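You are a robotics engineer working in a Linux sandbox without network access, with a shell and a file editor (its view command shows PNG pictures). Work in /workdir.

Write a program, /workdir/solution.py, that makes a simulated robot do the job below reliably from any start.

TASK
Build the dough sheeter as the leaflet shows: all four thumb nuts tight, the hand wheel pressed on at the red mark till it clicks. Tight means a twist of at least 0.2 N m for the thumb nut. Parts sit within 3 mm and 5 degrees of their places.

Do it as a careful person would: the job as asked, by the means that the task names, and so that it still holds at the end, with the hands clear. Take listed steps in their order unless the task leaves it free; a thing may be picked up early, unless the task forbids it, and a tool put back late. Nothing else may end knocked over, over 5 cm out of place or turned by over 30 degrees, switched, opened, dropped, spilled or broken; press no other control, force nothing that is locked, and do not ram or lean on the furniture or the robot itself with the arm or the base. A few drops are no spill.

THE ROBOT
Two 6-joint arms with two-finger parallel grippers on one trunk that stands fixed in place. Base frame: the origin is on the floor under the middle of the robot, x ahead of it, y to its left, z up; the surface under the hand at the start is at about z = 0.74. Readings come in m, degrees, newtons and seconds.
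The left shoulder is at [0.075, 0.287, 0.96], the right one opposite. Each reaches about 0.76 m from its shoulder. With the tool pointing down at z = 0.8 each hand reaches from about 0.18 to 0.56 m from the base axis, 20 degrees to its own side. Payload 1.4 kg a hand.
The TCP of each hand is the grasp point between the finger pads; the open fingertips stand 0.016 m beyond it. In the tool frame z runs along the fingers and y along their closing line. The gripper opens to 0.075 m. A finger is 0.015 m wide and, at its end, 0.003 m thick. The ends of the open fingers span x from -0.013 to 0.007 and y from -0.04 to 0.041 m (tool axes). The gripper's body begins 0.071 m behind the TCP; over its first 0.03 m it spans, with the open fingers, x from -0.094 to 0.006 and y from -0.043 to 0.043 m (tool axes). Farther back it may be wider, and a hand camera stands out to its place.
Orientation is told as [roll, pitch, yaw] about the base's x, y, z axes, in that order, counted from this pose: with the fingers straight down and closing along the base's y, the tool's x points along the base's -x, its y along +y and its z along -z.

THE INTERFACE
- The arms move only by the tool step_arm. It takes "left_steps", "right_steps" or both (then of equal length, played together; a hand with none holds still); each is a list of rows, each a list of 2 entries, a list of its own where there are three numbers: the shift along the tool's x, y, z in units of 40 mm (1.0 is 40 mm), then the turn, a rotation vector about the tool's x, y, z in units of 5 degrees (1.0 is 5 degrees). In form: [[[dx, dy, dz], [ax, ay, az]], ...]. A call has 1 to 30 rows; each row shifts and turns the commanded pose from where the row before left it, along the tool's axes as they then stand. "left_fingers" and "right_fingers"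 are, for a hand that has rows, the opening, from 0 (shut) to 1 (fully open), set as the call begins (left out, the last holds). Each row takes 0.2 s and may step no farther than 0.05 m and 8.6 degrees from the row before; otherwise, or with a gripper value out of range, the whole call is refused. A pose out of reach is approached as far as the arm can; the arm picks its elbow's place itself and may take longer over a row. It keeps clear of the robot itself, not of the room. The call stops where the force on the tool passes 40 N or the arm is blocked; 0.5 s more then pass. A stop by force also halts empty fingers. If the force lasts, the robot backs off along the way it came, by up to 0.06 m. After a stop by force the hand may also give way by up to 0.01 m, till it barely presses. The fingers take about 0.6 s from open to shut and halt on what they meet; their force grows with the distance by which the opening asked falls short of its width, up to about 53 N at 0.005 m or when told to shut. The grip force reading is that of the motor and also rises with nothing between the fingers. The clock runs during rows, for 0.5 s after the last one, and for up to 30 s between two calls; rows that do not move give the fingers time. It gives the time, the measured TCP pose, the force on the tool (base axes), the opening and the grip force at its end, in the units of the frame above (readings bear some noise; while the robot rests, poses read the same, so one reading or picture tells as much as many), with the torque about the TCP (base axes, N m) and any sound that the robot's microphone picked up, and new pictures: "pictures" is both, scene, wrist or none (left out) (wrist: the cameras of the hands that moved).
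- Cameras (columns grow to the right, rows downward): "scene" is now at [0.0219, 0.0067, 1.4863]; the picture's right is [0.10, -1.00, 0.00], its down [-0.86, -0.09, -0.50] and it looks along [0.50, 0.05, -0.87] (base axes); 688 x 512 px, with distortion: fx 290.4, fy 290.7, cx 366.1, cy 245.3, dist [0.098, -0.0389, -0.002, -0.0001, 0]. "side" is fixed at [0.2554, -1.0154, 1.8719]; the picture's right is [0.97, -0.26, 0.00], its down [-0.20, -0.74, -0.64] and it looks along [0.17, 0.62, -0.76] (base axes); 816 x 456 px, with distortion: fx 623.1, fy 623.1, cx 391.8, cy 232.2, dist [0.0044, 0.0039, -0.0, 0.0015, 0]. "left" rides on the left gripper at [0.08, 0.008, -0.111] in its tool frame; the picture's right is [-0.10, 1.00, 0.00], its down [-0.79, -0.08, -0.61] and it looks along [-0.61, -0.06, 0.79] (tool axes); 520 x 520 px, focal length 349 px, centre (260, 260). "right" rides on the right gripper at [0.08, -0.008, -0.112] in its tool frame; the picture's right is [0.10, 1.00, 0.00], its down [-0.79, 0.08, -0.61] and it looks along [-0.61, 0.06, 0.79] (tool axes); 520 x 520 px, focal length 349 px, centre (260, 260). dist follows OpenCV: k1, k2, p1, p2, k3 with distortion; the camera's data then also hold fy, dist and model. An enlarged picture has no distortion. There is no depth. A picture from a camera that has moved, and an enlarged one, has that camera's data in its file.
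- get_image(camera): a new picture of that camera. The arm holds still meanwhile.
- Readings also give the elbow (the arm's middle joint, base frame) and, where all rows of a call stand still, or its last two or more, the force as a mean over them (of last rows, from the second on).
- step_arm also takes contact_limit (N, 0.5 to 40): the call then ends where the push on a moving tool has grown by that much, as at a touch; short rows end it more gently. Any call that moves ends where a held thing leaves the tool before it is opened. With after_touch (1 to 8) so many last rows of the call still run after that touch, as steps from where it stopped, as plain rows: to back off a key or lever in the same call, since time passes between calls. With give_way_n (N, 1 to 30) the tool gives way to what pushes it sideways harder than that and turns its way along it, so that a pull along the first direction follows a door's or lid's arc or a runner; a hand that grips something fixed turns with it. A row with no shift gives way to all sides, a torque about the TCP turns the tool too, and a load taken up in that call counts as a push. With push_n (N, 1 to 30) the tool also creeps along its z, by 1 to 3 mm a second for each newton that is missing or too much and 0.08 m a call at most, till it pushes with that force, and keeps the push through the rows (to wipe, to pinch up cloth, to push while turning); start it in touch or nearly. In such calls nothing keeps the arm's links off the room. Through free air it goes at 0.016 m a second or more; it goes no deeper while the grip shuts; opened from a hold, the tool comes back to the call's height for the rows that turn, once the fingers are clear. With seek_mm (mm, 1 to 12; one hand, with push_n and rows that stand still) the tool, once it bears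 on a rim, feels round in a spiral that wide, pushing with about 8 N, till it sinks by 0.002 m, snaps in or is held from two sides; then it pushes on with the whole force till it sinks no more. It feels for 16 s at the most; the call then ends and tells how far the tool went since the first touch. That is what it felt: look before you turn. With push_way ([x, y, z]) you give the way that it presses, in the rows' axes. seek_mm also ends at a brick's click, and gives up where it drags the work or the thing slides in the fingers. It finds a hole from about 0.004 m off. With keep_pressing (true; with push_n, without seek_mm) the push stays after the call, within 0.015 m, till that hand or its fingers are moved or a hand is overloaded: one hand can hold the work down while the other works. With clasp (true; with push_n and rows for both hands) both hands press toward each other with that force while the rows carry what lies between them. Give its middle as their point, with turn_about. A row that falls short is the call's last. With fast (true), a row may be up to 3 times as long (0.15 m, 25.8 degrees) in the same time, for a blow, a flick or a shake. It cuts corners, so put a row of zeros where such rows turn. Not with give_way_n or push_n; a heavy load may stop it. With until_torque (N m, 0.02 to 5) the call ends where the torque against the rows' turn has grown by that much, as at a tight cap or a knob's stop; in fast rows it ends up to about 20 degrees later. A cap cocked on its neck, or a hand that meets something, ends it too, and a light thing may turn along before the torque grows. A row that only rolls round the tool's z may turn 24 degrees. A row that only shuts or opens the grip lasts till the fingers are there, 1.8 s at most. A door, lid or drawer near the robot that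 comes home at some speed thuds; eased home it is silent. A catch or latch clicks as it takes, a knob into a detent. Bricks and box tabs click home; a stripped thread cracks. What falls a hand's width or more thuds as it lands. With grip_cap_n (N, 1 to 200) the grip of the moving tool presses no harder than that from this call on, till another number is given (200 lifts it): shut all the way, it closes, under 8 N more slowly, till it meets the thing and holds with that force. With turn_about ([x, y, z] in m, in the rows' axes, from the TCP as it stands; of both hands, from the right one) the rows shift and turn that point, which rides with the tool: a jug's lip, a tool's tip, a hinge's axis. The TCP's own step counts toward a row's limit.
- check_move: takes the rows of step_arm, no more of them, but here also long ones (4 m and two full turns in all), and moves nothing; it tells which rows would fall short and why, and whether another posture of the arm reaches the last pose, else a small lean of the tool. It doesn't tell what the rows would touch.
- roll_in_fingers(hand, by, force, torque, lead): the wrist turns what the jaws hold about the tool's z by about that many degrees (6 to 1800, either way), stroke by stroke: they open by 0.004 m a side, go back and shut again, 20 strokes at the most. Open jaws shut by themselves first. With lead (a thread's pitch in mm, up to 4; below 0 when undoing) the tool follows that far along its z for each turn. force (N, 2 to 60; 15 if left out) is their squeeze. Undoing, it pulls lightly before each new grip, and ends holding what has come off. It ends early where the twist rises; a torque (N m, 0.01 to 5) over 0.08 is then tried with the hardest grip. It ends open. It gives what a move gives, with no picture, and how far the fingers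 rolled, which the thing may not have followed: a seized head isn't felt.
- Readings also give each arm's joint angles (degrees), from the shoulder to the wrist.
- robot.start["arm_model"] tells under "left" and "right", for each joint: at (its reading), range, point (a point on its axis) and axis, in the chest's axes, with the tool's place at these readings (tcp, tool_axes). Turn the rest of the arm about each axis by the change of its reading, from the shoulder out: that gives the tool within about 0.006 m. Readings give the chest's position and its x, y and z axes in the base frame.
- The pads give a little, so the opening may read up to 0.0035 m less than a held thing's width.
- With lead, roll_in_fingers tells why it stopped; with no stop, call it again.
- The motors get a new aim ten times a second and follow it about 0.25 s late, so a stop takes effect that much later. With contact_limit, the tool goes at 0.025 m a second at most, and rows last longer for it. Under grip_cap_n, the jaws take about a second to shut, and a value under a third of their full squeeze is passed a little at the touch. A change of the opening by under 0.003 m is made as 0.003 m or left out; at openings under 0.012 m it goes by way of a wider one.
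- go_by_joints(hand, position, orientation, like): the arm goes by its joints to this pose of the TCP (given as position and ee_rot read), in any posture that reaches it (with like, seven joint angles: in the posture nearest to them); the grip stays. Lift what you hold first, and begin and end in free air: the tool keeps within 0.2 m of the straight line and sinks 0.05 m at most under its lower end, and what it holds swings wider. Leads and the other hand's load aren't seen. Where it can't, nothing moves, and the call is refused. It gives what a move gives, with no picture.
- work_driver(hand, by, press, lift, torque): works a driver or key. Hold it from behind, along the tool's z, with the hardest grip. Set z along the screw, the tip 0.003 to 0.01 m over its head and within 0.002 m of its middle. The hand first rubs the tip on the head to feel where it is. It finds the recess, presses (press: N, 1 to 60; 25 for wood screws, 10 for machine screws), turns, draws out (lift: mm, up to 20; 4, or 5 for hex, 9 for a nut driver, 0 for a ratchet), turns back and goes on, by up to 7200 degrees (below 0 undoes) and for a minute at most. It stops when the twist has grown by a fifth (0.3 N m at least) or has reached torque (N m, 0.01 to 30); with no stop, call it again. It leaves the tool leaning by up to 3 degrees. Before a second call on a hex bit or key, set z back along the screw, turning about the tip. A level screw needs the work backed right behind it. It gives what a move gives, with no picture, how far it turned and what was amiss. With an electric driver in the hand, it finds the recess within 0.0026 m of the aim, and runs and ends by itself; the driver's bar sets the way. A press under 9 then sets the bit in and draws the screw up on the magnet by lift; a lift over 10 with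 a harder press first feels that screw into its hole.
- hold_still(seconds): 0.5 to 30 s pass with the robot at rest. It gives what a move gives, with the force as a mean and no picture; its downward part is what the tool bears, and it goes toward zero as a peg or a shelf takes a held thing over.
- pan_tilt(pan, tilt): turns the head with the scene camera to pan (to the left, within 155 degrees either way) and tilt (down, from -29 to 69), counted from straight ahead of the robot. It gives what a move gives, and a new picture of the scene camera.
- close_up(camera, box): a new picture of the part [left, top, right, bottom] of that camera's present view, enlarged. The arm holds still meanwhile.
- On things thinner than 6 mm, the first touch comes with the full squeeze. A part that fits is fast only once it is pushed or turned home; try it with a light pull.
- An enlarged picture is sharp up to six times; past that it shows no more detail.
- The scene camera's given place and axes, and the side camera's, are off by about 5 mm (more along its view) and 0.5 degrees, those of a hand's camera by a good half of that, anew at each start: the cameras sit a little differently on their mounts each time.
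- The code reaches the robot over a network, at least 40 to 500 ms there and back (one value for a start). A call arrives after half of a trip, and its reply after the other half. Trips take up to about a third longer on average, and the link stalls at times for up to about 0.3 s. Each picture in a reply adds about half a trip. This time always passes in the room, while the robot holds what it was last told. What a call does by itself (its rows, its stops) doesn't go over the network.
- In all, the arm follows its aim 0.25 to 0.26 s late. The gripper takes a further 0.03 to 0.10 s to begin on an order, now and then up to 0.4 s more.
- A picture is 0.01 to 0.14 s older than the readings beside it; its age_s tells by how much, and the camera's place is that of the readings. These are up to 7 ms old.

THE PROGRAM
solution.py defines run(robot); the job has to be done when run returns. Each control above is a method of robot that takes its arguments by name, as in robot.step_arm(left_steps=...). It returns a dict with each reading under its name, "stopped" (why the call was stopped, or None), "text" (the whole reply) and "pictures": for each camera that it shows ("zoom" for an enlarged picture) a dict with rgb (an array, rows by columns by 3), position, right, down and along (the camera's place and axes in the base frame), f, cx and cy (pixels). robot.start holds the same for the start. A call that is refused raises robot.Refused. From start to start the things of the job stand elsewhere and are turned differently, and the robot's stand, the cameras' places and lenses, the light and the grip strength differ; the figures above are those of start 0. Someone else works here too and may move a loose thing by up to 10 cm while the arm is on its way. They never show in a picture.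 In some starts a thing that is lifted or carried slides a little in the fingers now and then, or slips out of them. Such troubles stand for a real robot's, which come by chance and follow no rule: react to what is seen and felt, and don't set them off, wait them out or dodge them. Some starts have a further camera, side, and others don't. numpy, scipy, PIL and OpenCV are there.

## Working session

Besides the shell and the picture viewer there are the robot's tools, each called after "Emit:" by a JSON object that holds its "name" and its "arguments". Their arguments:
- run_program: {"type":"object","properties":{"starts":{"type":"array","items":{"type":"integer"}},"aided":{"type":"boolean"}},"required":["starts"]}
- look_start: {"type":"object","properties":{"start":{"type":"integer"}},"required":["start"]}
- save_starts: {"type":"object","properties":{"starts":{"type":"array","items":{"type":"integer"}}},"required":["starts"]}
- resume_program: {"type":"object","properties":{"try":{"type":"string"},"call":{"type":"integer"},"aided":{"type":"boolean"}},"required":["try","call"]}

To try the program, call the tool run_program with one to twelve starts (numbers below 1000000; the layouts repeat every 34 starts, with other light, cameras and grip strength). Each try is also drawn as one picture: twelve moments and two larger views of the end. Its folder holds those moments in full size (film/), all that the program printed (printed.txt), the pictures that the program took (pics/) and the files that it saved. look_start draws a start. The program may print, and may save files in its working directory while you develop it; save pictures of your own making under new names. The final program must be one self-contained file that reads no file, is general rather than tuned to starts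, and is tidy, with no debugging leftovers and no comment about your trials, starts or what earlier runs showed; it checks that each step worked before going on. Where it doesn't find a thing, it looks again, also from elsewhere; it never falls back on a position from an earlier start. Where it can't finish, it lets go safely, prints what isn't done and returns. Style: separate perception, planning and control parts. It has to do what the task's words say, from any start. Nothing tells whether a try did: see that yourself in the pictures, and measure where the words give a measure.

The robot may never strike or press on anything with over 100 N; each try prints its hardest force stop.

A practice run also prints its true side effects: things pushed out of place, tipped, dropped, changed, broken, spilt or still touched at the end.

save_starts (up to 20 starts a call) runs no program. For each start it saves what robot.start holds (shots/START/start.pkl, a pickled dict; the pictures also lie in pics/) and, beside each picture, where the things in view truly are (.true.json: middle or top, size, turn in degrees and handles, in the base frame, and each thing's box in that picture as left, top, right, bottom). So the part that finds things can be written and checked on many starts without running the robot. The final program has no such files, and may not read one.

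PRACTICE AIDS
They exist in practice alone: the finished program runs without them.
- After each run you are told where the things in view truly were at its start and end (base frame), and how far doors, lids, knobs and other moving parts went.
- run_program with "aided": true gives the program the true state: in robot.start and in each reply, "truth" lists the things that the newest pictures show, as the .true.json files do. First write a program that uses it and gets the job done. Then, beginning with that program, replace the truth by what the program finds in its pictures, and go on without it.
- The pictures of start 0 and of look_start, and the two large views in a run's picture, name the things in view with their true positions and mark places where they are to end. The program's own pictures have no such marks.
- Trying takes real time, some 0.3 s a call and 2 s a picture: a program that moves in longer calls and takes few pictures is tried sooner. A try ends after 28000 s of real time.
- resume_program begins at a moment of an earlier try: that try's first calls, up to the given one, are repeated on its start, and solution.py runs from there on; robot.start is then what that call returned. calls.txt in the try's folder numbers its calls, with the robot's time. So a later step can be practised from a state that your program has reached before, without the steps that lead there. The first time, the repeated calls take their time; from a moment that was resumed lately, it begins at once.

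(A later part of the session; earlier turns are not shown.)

View /tmp/a.png

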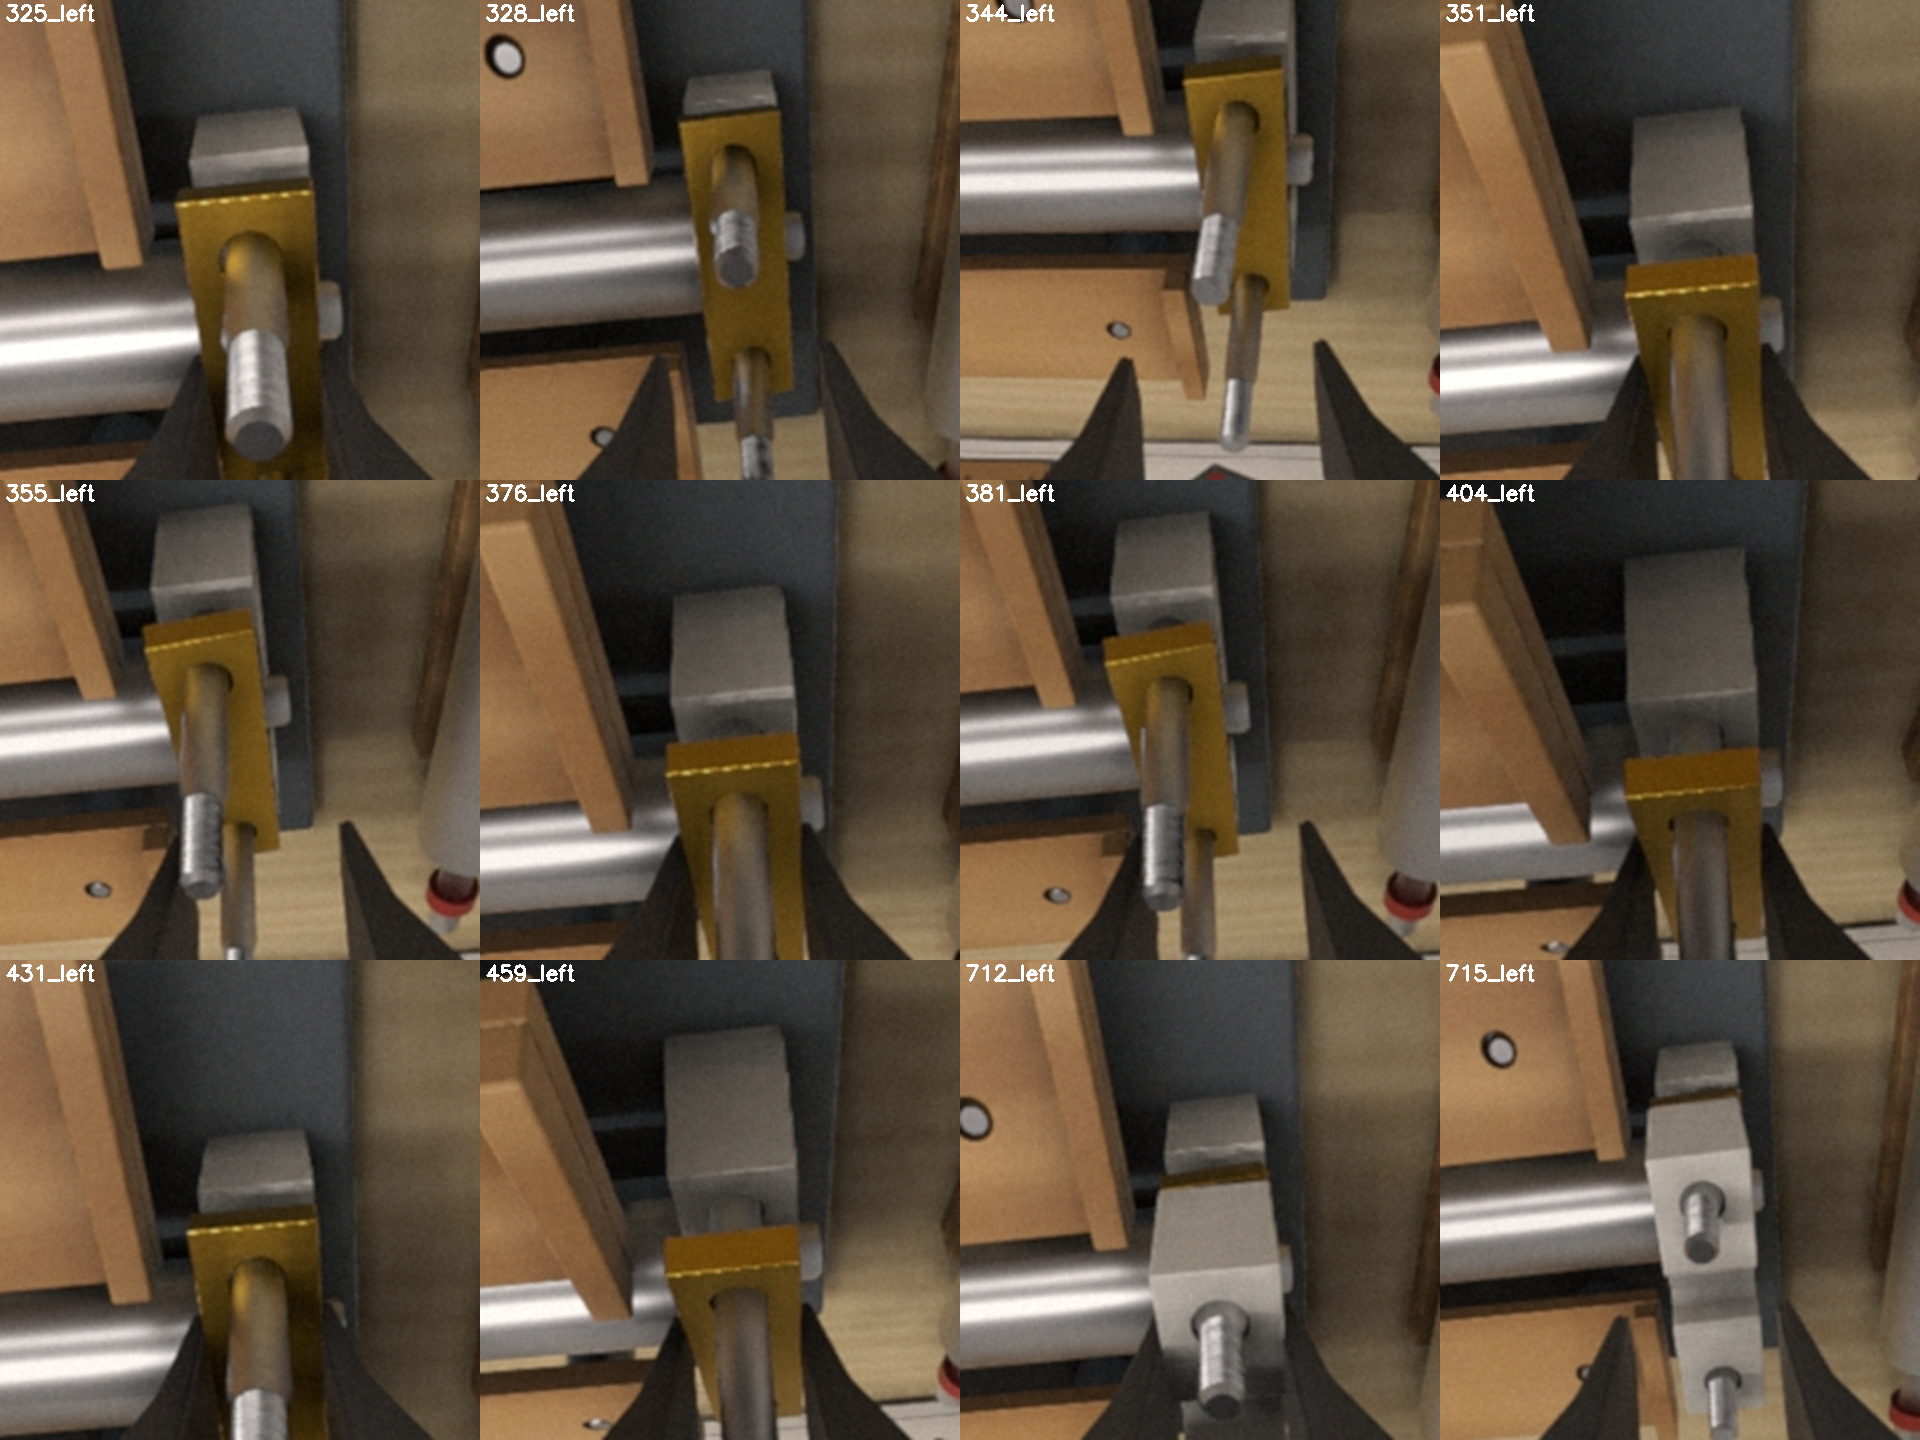

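```bash
cd /workdir; sed -n '/^# A pull/,$p' src/g_plan.py; grep -n "FINGER_GAP.*=\|RELEASE_GAP.*=\|^ON_STUDS\|^ROLLERS\|^HALF_SPAN\|def tool_turned" -A1 src/*.py | head -30; cat dev/harness.py | head -120; cat dev/setup_flip.py | head -40
```

```text
# A pull: the shut fingers are set down behind an edge of a part or on its top, with the tool at start, pressed down
# with a force and drawn along way; the part is then expected at goal.
Pull = collections.namedtuple('Pull', 'cost hand start press way goal')
PULL_STEP, PULL_STEPS = 10 * MM, 10
HOOK_PRESS, TOP_PRESS, SAG_PER_NEWTON = 3, 8, 4.5 * MM
SMALL_PARTS = ('block', 'spacer', 'clamp', 'nut', 'wheel')


def catches_on(planner, hand):
    """The ways in which the shut fingers can catch the planner's part: cost, tool pose, press, direction, point caught."""
    part, own = planner.part, Terrain([planner.part])
    skin = carry(part.pose, part.shape.sparse_skin)
    low, high = skin[:, :2].min(0) - 0.025, skin[:, :2].max(0) + 0.025
    tips = np.array([(x, y, TABLE_Z) for x in np.arange(low[0], high[0], 4 * MM) for y in np.arange(low[1], high[1], 4 * MM)])
    tips = thinned(tips[own.maps[-1][own.cells(tips)] > TABLE_Z], 1000)
    tops = own.maps[0][own.cells(tips[:, None] + 6 * MM * BALL)]
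    fingers = hand_points(hand, 0)[hand_points(hand, 0)[:, 2] > -0.03]
    outward = np.arctan2(*(part.at - arm_root(hand))[1::-1])
    for out, roll in itertools.product((15, 35, 44, 50, 54), (-95, 95)):
        rot = rot_z(outward) @ rot_y(-out * DEG) @ rot_z(roll * DEG) @ TOOL_DOWN
        points = fingers @ rot.T
        tip = points[points[:, 2] < points[:, 2].min() + 1.5 * MM].mean(0)
        points = tips[:, None] + points - tip
        rest = np.maximum(np.maximum(own.lifts(points), planner.terrain.lifts(points))[:, 1] - Terrain.MARGINS[1], 0)
        points[..., 2] += rest[:, None]
        poses = frames(tips - tip + rest[:, None] * UP, rot)
        costs = 0.3 * planner.reach_costs(hand, poses, least=0)
        on_top = (np.abs(tops - TABLE_Z - rest[:, None]).max(1) < MM) & (out <= 50)
        for turn in range(-180, 180, 30) if out < 20 else range(-45, 46, 15):
            way, across = rot_z(outward + np.pi + turn * DEG)[:, :2].T
            moved = [points + 0.01 * way + side * across for side in (0, -5 * MM, 5 * MM)]
            bites = [own.maps[0][own.cells(p)] - p[..., 2] for p in moved]
            hooked = np.min([bite.max(1) for bite in bites], 0) > 3.5 * MM
            for k in np.flatnonzero(np.isfinite(costs) & hooked):
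                yield costs[k] + 0.2 * abs(np.sin(turn * DEG)), poses[k], HOOK_PRESS, way, moved[0][k][bites[0][k] > MM].mean(0)
            for k in np.flatnonzero(np.isfinite(costs) & on_top & ~hooked & (turn == 0)):
                yield costs[k] + 1.5, poses[k], TOP_PRESS, way, tips[k]


def trailing(part, ways, catches):
    """The poses that a part takes step by step when it is drawn along the table by each of these points."""
    skin = carry(part.pose, part.shape.sparse_skin)
    centre = skin.mean(0)
    spread = np.linalg.norm((skin - centre)[:, :2], axis=1).mean() ** 2
    places, yaws, poses = np.tile(centre, (len(ways), 1)), np.zeros(len(ways)), []
    for _ in range(PULL_STEPS):
        levers = np.cross(UP, np.einsum('nij,nj->ni', turns_about(2, yaws), catches - centre))
        offside = (levers * ways).sum(1)
        turns = PULL_STEP * (offside - np.clip(offside, -3 * MM, 3 * MM)) / (spread + (levers ** 2).sum(1))
        places, yaws = places + PULL_STEP * ways - turns[:, None] * levers, yaws + turns
        poses.append(frames(places, turns_about(2, yaws)) @ shifted(part.pose, -centre))
    return np.stack(poses, 1)


def plan_pull(planner):
    """The pull that best brings the planner's part to where a hand can take it."""
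    part, terrain, pulls = planner.part, planner.terrain, []
    skin = thinned(part.shape.sparse_skin, 120)

    def crowding(poses):
        points = skin @ np.swapaxes(poses[..., :3, :3], -1, -2) + poses[..., None, :3, 3]
        return (terrain.lifts(points) > 0).mean(-1)

    for hand in SIDE:
        catches = thinned(np.array(list(catches_on(planner, hand)), object), 400)
        if not len(catches):
            continue
        ease, starts, presses, ways, points = (np.array(list(column)) for column in catches.T)
        goals = trailing(part, ways, points)
        turned = np.abs(np.arctan2(*np.moveaxis((goals @ inverse(part.pose))[..., 1::-1, 0], -1, 0)))
        crowd = crowding(goals)
        blocked = np.logical_or.accumulate((crowd > max(crowding(part.pose), 0.5)) | (turned > 50 * DEG), 1)
        k, n = np.nonzero(~blocked & (np.arange(PULL_STEPS) > 0))
        room = np.max([model.joints_for(goals[k, n, None] @ thinned(planner.poses, 40))[1].max(1) for model in planner.models.values()], 0)
        costs = ease[k] - np.minimum(room, 1.2) + 1.5 * crowd[k, n] + 0.06 * n + 0.5 * turned[k, n]
        order = np.argsort(costs)
        for best in np.r_[order[:25], thinned(order[25:len(order) // 2], 45)].astype(int):
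            way = ways[k[best]] * PULL_STEP * (n[best] + 1)
            path = np.array([shifted(starts[k[best]], share * way + 3 * MM * UP) for share in np.linspace(0, 1, 5)])
            cost = planner.reach_costs(hand, path[-1:], least=0)[0]
            if np.isfinite(cost):
                cost = costs[best] + 0.5 * planner.crowd_costs(hand, path, np.zeros(len(path)), sag=SAG_PER_NEWTON * presses[k[best]])[0].max()
            if np.isfinite(cost):
                cost += 0.4 * min(7, *(planner.picks(other, goals[k[best], n[best]])[0].min() for other in SIDE))
            pulls.append(Pull(cost, hand, starts[k[best]], int(presses[k[best]]), way, goals[k[best], n[best]]))
    return cheapest(pulls)


def plan_clearing(world, models, part, seat, cost):
    """A loose part that keeps another one from its seat, and a leg that takes it away; cost is that of pulling the other."""
    loose = [other for other in world.standing(but=part) if other.state == 'loose' and other.kind in SMALL_PARTS]
    loose.sort(key=lambda other: np.linalg.norm(other.at - part.at))
    for without in [[other] for other in loose[:3]] + [loose] * bool(loose):
        planner = Planner(world, models, part, without)
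        leg = planner.next_leg(seat)
        if leg:
            lane = np.array([part.at, leg.goal[:3, 3]][:2 - leg.final])
        elif cheapest([plan_pull(planner)], cost - 2):
            lane = np.linspace(part.at, min(map(arm_root, SIDE), key=lambda root: np.linalg.norm(root - part.at)), 12)[:6]
        else:
            continue
        distances = [np.linalg.norm((lane - other.at)[:, :2], axis=1).min() for other in without]
        other = without[np.argmin(distances)]
        if min(distances) < 0.11 + other.shape.high[0]:
            move = Planner(world, models, other).next_leg(next(seat for seat in leaflet_steps() if seat.kind == other.kind), lane)
            if move:
                return other, move
    return None
src/b_parts.py:8:ROLLERS = ('plain', 'drive')
src/b_parts.py-9-PLATE_TOP = 12
--
src/c_robot.py:91:def tool_turned(yaw=0.0, tilt=0.0, lean=0.0):
src/c_robot.py-92-    """Fingers down and closing across yaw; tilt lowers the camera's side, lean tips the tool along its closing line."""
--
src/g_plan.py:101:FINGER_GAP, RELEASE_GAP = 14 * MM, 7 * MM
src/g_plan.py-102-TILTS, STEEP_TILTS = (-20, -10, 0, 10, 18, 25, 31, 36, 41), (-45, -30, -10, 10, 25, 36, 41, 45)
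--
src/g_plan.py:183:ON_STUDS = ('block', 'spacer', 'clamp', 'guard')
src/g_plan.py:184:HALF_SPAN = {'block': STUD_X, 'spacer': STUD_X, 'clamp': STUD_X, 'board': POST_Y, 'guard': STUD_Y, 'plain': STUD_Y, 'drive': STUD_Y,
src/g_plan.py-185-             'nut': 0, 'wheel': 0}
import os
os.environ['OMP_NUM_THREADS']=os.environ['OPENBLAS_NUM_THREADS']='1'
from core import *
import core, traceback
cv2.setNumThreads(1)
LOG=open('log.txt','a',buffering=1); N=dict(calls=0,looks=0)
TRUTH=[]
def log(*a): print(*a,file=LOG)
def f(v,k=1,n=1): return '['+' '.join('%.*f'%(n,x*k) for x in np.ravel(v))+']'
def tw(t): return f(t[:3],1e3)+f(t[3:],1/DEG)
SEEN={}
def watch(T):
    for name in {t['name'] for t in T}:
        new=[t for t in T if t['name']==name]; old=SEEN.setdefault(name,[]); left=list(range(len(old))); rest=[]
        for t in new:
            k=min(left,key=lambda k:np.linalg.norm(np.subtract(old[k]['centre'],t['centre'])),default=None)
            if k is not None and np.linalg.norm(np.subtract(old[k]['centre'],t['centre']))<0.0025: left.remove(k)
            else: rest.append(t)
        for t in rest:
            k=min(left,key=lambda k:np.linalg.norm(np.subtract(old[k]['centre'],t['centre'])),default=None)
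            if k is None or len(old)<KIT.get(KIND.get(name),1): old.append(t); continue
            left.remove(k); w=N.get('job'); held=w and any(a.part and a.part.kind==KIND.get(name) for a in w.arms.values())
            if not held: log('   MOVED',name,f(old[k]['centre'],1e3,0),'->',f(t['centre'],1e3,0),'yaw',old[k]['yaw'],t['yaw'],'tilt',t.get('tilt'))
            old[k]=t
_call=Link.call
def call(self,control,**a):
    t0=time.time()
    try: r=_call(self,control,**a)
    except Setback as e: log('REFUSED',e); raise
    N['calls']+=1
    if r.get('truth') and control=='get_image': TRUTH[:]=r['truth']
    if r.get('truth') and control=='close_up':
        for t in r['truth']: TRUTH[:]=[u for u in TRUTH if u['name']!=t['name'] or np.linalg.norm(np.subtract(u['centre'],t['centre']))>0.004]+[t]
    if r.get('truth'): watch(r['truth'])
    if control not in('get_image','close_up','pan_tilt'):
        h=a.get('hand') or ('right' if 'right_steps' in a else 'left'); o=' '.join('%s=%s'%('f' if 'fingers' in k else k,round(v*75,1) if 'fingers' in k else v) for k,v in a.items() if 'steps' not in k and v is not None and k!='push_way')
        log('  #%d %.0fs(%.0f) %s n%d'%(N['calls'],r['time_s'],time.time()-t0,h[0],len(a.get(h+'_steps',()))),f(r[h+'_position'],1e3),f(r[h+'_ee_rot']),'F',f(r[h+'_wrist_force'],1,0),'T',f(r[h+'_torque'],1,2),'w%.1f g%.0f'%(r[h+'_gripper_width']*1e3,r[h+'_grasp_force']),o or '',r['stopped'] or '',
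            {k:v for k,v in r.items() if not k.startswith(('left_','right_','chest','head','stopped','left joints','right joints')) and k not in('stopped','text','time_s','pictures','truth')} or '')
        open('texts.txt','a').write('#%d %s\n'%(N['calls'],r['text']))
    return r
Link.call=call
_glide=Arm.glide
def glide(self,pose,*a,**k):
    t0=twist_between(self.pose,pose); r=_glide(self,pose,*a,**k); log('     glide',tw(t0),'left',tw(twist_between(self.pose,pose))); return r
Arm.glide=glide
_look=Workshop.look
def look(self,arm,focus=None,*a,**k):
    N['job']=self; p0=arm.pose; g0=arm.grip; f0=focus.pose if focus else None
    v=_look(self,arm,focus,*a,**k); N['looks']+=1
    s='  look%d %s ok%d tool%s'%(N['looks'],arm.hand[0],N.pop('learnt',0),tw(twist_between(p0,arm.pose)))
    if arm.part: s+=' grip%.2f%s'%(v.shares[arm.part],tw(twist_between(g0,arm.grip)))
    if focus: s+=' focus%.2f%s'%(v.shares.get(focus,-1),tw(twist_between(f0,focus.pose)))
    P=arm.part or focus or N.get('last')
    if P is not None and TRUTH and not isinstance(P,dict):
        c=carry(arm.pose@arm.grip if arm.part else P.pose,(P.shape.low+P.shape.high)/2)
        T=[t for t in TRUTH if KIND.get(t['name'])==P.kind]
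        if T: t=min(T,key=lambda t:np.linalg.norm(t['centre']-c)); s+=' EST-TRUE%s ray%s'%(f(c-t['centre'],1e3),f(unit(c-v.pose[:3,3]),1,2))+(' tilt%s'%t['tilt'] if t.get('tilt') else '')
    N['last']=P
    if P is not None and not arm.part and not focus: s+=' last%.2f'%v.shares.get(P,-1)
    s+=' B%.2f'%v.base_share
    log(s,'low:',' '.join('%s%.2f'%(p.kind[:3],x) for p,x in v.shares.items() if x<0.5))
    B=[p.body for p in self.world.standing()]; H=[(arm.part.shape,v.pose@inverse(arm.eye.mount)@arm.grip)] if arm.part else []
    im=draw(v,B,H); im=draw(v,H,(),im=im,col=(255,0,255)) if H else im
    os.makedirs('ov',exist_ok=True); cv2.imwrite('ov/%03d.jpg'%N['looks'],im[...,::-1])
    if N.get('second'):
        u=N.pop('second'); im=draw(u,B,H); im=draw(u,H,B,im=im,col=(255,0,255)); im[cv2.resize(u.blind.astype(np.uint8),None,fx=2,fy=2)>0]//=2; cv2.imwrite('ov/h%03d.jpg'%N['looks'],im[...,::-1])
    return v
Workshop.look=look
_hv=Workshop.head_view
def hv(self,p,half):
    v=_hv(self,p,half)
    if half<0.25: N['second']=v
    return v
Workshop.head_view=hv
_lt=Hunt.look_through
def lt(self,survey):
    t0=time.time(); N['hunts']=N.get('hunts',0)+1
    if len(self.surveys)==0: self.tag=N['hunts']; self.hints=[g.pose for g in self.guesses]
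    _lt(self,survey)
    T=[t for t in TRUTH if KIND.get(t['name'])==self.kind]
    def near(g):
        if not T: return ''
        c=self.middle(g.pose); t=min(T,key=lambda t:np.linalg.norm(t['centre']-c)); return ' EST-TRUE%s tilt%s'%(f(c-t['centre'],1e3),t.get('tilt'))
    log('  HUNT%d %s views%d %.0fs found%d'%(self.tag,self.kind,len(self.surveys),time.time()-t0,self.found()))
    for g in self.guesses[:3]: log('     %s%.0f'%('*' if g is self.lead() else ' ',g.score),f(g.shares,1,2),f(self.middle(g.pose),1e3,0),'up',f(g.pose[2,:3],1,2),near(g))
    pickle.dump(dict(kind=self.kind,last=self.last,known=[([k for k in SHAPES if SHAPES[k] is s][0],p) for s,p in self.known],hints=self.hints,outline=survey.outline,truth=T,
        surveys=[[dict(jpg=cv2.imencode('.png',v.rgb)[1],f=v.f,centre=v.centre,pose=v.pose,blind=np.packbits(v.blind)) for v in s.views] for s in self.surveys]),open('hunt%02d.pkl'%self.tag,'wb'))
Hunt.look_through=lt
_learn=ArmModel.learn
def learn(self,q,expected,seen,cov):
    w=N['job']; a=w.arms[self.hand]
    if not N.get('byhead'):
      with open('looks.pkl','ab') as fh: pickle.dump((self.hand,q,expected,seen,cov,a.part.kind if a.part else None,a.eye.mount,self.chain(q).tool,N['looks']+1),fh)
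    _learn(self,q,expected,seen,cov); N['learnt']=N.get('learnt',0)+1
ArmModel.learn=learn
_lb=HandEye.locate_by
def lb(self,view,second,body,others):
    p0=view.pose; N['byhead']=1; pivot=frame(body[1][:3,3]); ray=unit((pivot-second.pose)[:3,3])
    free=fit_edges([second],[body],others,pivot,[.003]*3+[.015]*3,spreads=(8,4,2,1.3)); d=(free.motion@pivot-pivot)[:3,3]
    _lb(self,view,second,body,others); N['byhead']=0; m=view.pose@inverse(p0)
    log('     head',tw(twist_between(pivot,m@pivot)),'free',f(d,1e3),'along %.1f'%(d@ray*1e3),'share %.2f'%second.share([(body[0],free.motion@body[1])],others),'hand B%.2f'%view.base_share,'c%.1f'%(self.model.errors[23]*1e3))
HandEye.locate_by=lb
def traced(name):
    C=Workshop if hasattr(Workshop,name) else Job; fn=getattr(C,name)
    def g(self,*a,**k):
        log(name.upper(),*[x.hand if isinstance(x,Arm) else x.kind+f(x.at,1e3,0) if isinstance(x,Part) else x.name if isinstance(x,Seat) else 'cost%.1f drop%.0f final%d grasp%s'%(x.cost,x.drop*1e3,x.final,f(x.grasp.pose[:3,3],1e3,0)+f(x.grasp.pose[:3,2],1,2)) if isinstance(x,Leg) else 'pull %s cost%.1f %dN way%s z%s'%(x.hand,x.cost,x.press,f(x.way,1e3,0),f(x.start[:3,2],1,2)) if isinstance(x,Pull) else '' for x in a])
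        try: return fn(self,*a,**k)
        except Setback as e: log('SETBACK in',name,e); raise
        except Exception as e: log('SETBACK EXC',traceback.format_exc()); raise
    setattr(C,name,g)
for n in ('take','put_down','lower_onto','complete','calibrate','drag','screw_down','press_on','withdraw','survey','hunt','head_bears_out','pass_blocks','free','peck_around','ease','lay_aside'):
    if hasattr(Job,n): traced(n)
def save(w,tag):
    st=dict(outline=w.world.outline,parts=[(p.kind,p.pose,p.state) for p in w.world.parts],N={k:v for k,v in N.items() if k not in('last','job','second')},head=w.head,
        arms={h:(a.model.errors,a.model.covariance,a.eye.told,a.eye.mount,a.calibrated,w.world.parts.index(a.part) if a.part else None,a.grip) for h,a in w.arms.items()},legs={h:a.leg and (tuple(a.leg._replace(grasp=tuple(a.leg.grasp)))) for h,a in w.arms.items()})
    st['head']=(w.head.whole.__dict__,w.head.error); pickle.dump(st,open('ck_%s.pkl'%tag,'wb')); log('CHECKPOINT',tag,'call',N['calls'])
def load(robot,path):
    st=pickle.load(open(path,'rb')); N.update(st['N'])
    s0=pickle.load(open('/workdir/shots/0/start.pkl','rb'))
    class R0: start=s0
from core import *
def upset_leg(w,M,p):
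    P=Planner(w,M,p); best=None; spots,way=P.free_spots(); spots=spots[way<0.9]; spots=thinned(spots[(spots[:,1,3]<w.base.at[1])&(spots[:,0,3]>0.33)],400)
    for h in SIDE:
        c,ly=P.picks(h,p.pose)
        for g in np.argsort(c)[:190]:
            if not np.isfinite(c[g]): continue
            G=P.poses[g]
            for a in (-112,112):
                rot=rot_of(a*DEG*G[:3,1]); pose=shifted(grounded('wheel',rot),0.045*UP)
                if pose[2,0]<-0.3 or (pose@G)[2,2]>0: continue
                tools=spots@pose@G; r=P.reach_costs(h,tools,LIFT*UP); k=np.argsort(r)[:20]; k=k[np.isfinite(r[k])]
                if not len(k): continue
                cc=r[k]+P.crowd_costs(h,tools[k],np.full(len(k),0.041))[0]+c[g]; j=cc.argmin()
                if best is None or cc[j]<best.cost: best=Leg(cc[j],h,P.grasps[g],ly[g],spots[k[j]]@pose,0,False)
    return best
if __name__=='__main__':
    from p1 import world
    for s in (1,2,5,7,14,17):
        w=world(s); M={h:ArmModel(h) for h in SIDE}; p=w.of_kind('wheel')[0]; t0=time.time(); l=upset_leg(w,M,p); print(s,l and l.cost,l and l.goal,time.time()-t0)
```

```bash
cmp /workdir/solution.py /tmp/final_v13.py && echo same; wc -l /workdir/solution.py; python3 -m py_compile /workdir/solution.py && echo compiles; grep -n -i -E "truth|open\(|pickle|imwrite|np\.save|np\.load|start [0-9]+|trial|debug" /workdir/solution.py | head -20; ls /workdir
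```

```text
same
2884 /workdir/solution.py
compiles
__pycache__
dev
pics
runs
shots
solution.py
src
start0
```

```bash
cd /workdir; ls runs | tail -14; for d in runs/046_*; do echo "== $d"; tail -n 3 $d/printed.txt; done; sed -n 1,30p solution.py; grep -n "^import\|^from" solution.py
```

```text
045_start7157
045_start8179
046_start10200
046_start11222
046_start12244
046_start13265
046_start14287
046_start15308
046_start16330
046_start17351
046_start18373
046_start19394
046_start58
046_start67
== runs/046_start10200
thumb nut 3: the part is not where it was
The sheeter is built.
== runs/046_start11222
gap spacer at the red mark: a pose is out of reach
The sheeter is built.
== runs/046_start12244
gap spacer at the red mark: the part slipped out of the fingers
upper bearing block away from the red mark: the part is not where it was
The sheeter is built.
== runs/046_start13265
clamp bar away from the red mark: the part is not seen in its seat
The sheeter is built.
== runs/046_start14287
The sheeter is built.
== runs/046_start15308
The sheeter is built.
== runs/046_start16330
thumb nut 2: the part slipped out of the fingers
thumb nut 4: the part slipped out of the fingers
The sheeter is built.
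== runs/046_start17351
The sheeter is built.
== runs/046_start18373
thumb nut 2: the part is not seen in its seat
thumb nut 4: stopped in row 9 (left hand): the held thing left the tool; the commanded pose is now the measured one
The sheeter is built.
== runs/046_start19394
lower bearing block at the red mark: the part is not where it was
The sheeter is built.
== runs/046_start58
The sheeter is built.
== runs/046_start67
gap spacer away from the red mark: the part slipped out of the fingers
The sheeter is built.
"""Builds the dough sheeter as its leaflet shows.

Perception fits models of the parts and of the fingers to the pictures of the head and hand cameras. Planning chooses a hand and
a grasp for each part, with regrasps on the table where needed. Control steers by the pictures and feels the parts into their seats.
"""
import collections
import copy
import functools
import itertools

import cv2
import numpy as np
from scipy.linalg import block_diag
from scipy.spatial.transform import Rotation

MM = 0.001
DEG = np.pi / 180
TABLE_Z = 0.74
SIDE = {'left': 1, 'right': -1}
TOOL_DOWN = np.diag([-1.0, 1.0, -1.0])
UP = np.array([0.0, 0.0, 1.0])


# ======================================================================================
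# Geometry
# ======================================================================================

def rot_x(angle):
    return turns_about(0, angle)

6:import collections
7:import copy
8:import functools
9:import itertools
11:import cv2
12:import numpy as np
13:from scipy.linalg import block_diag
14:from scipy.spatial.transform import Rotation
```

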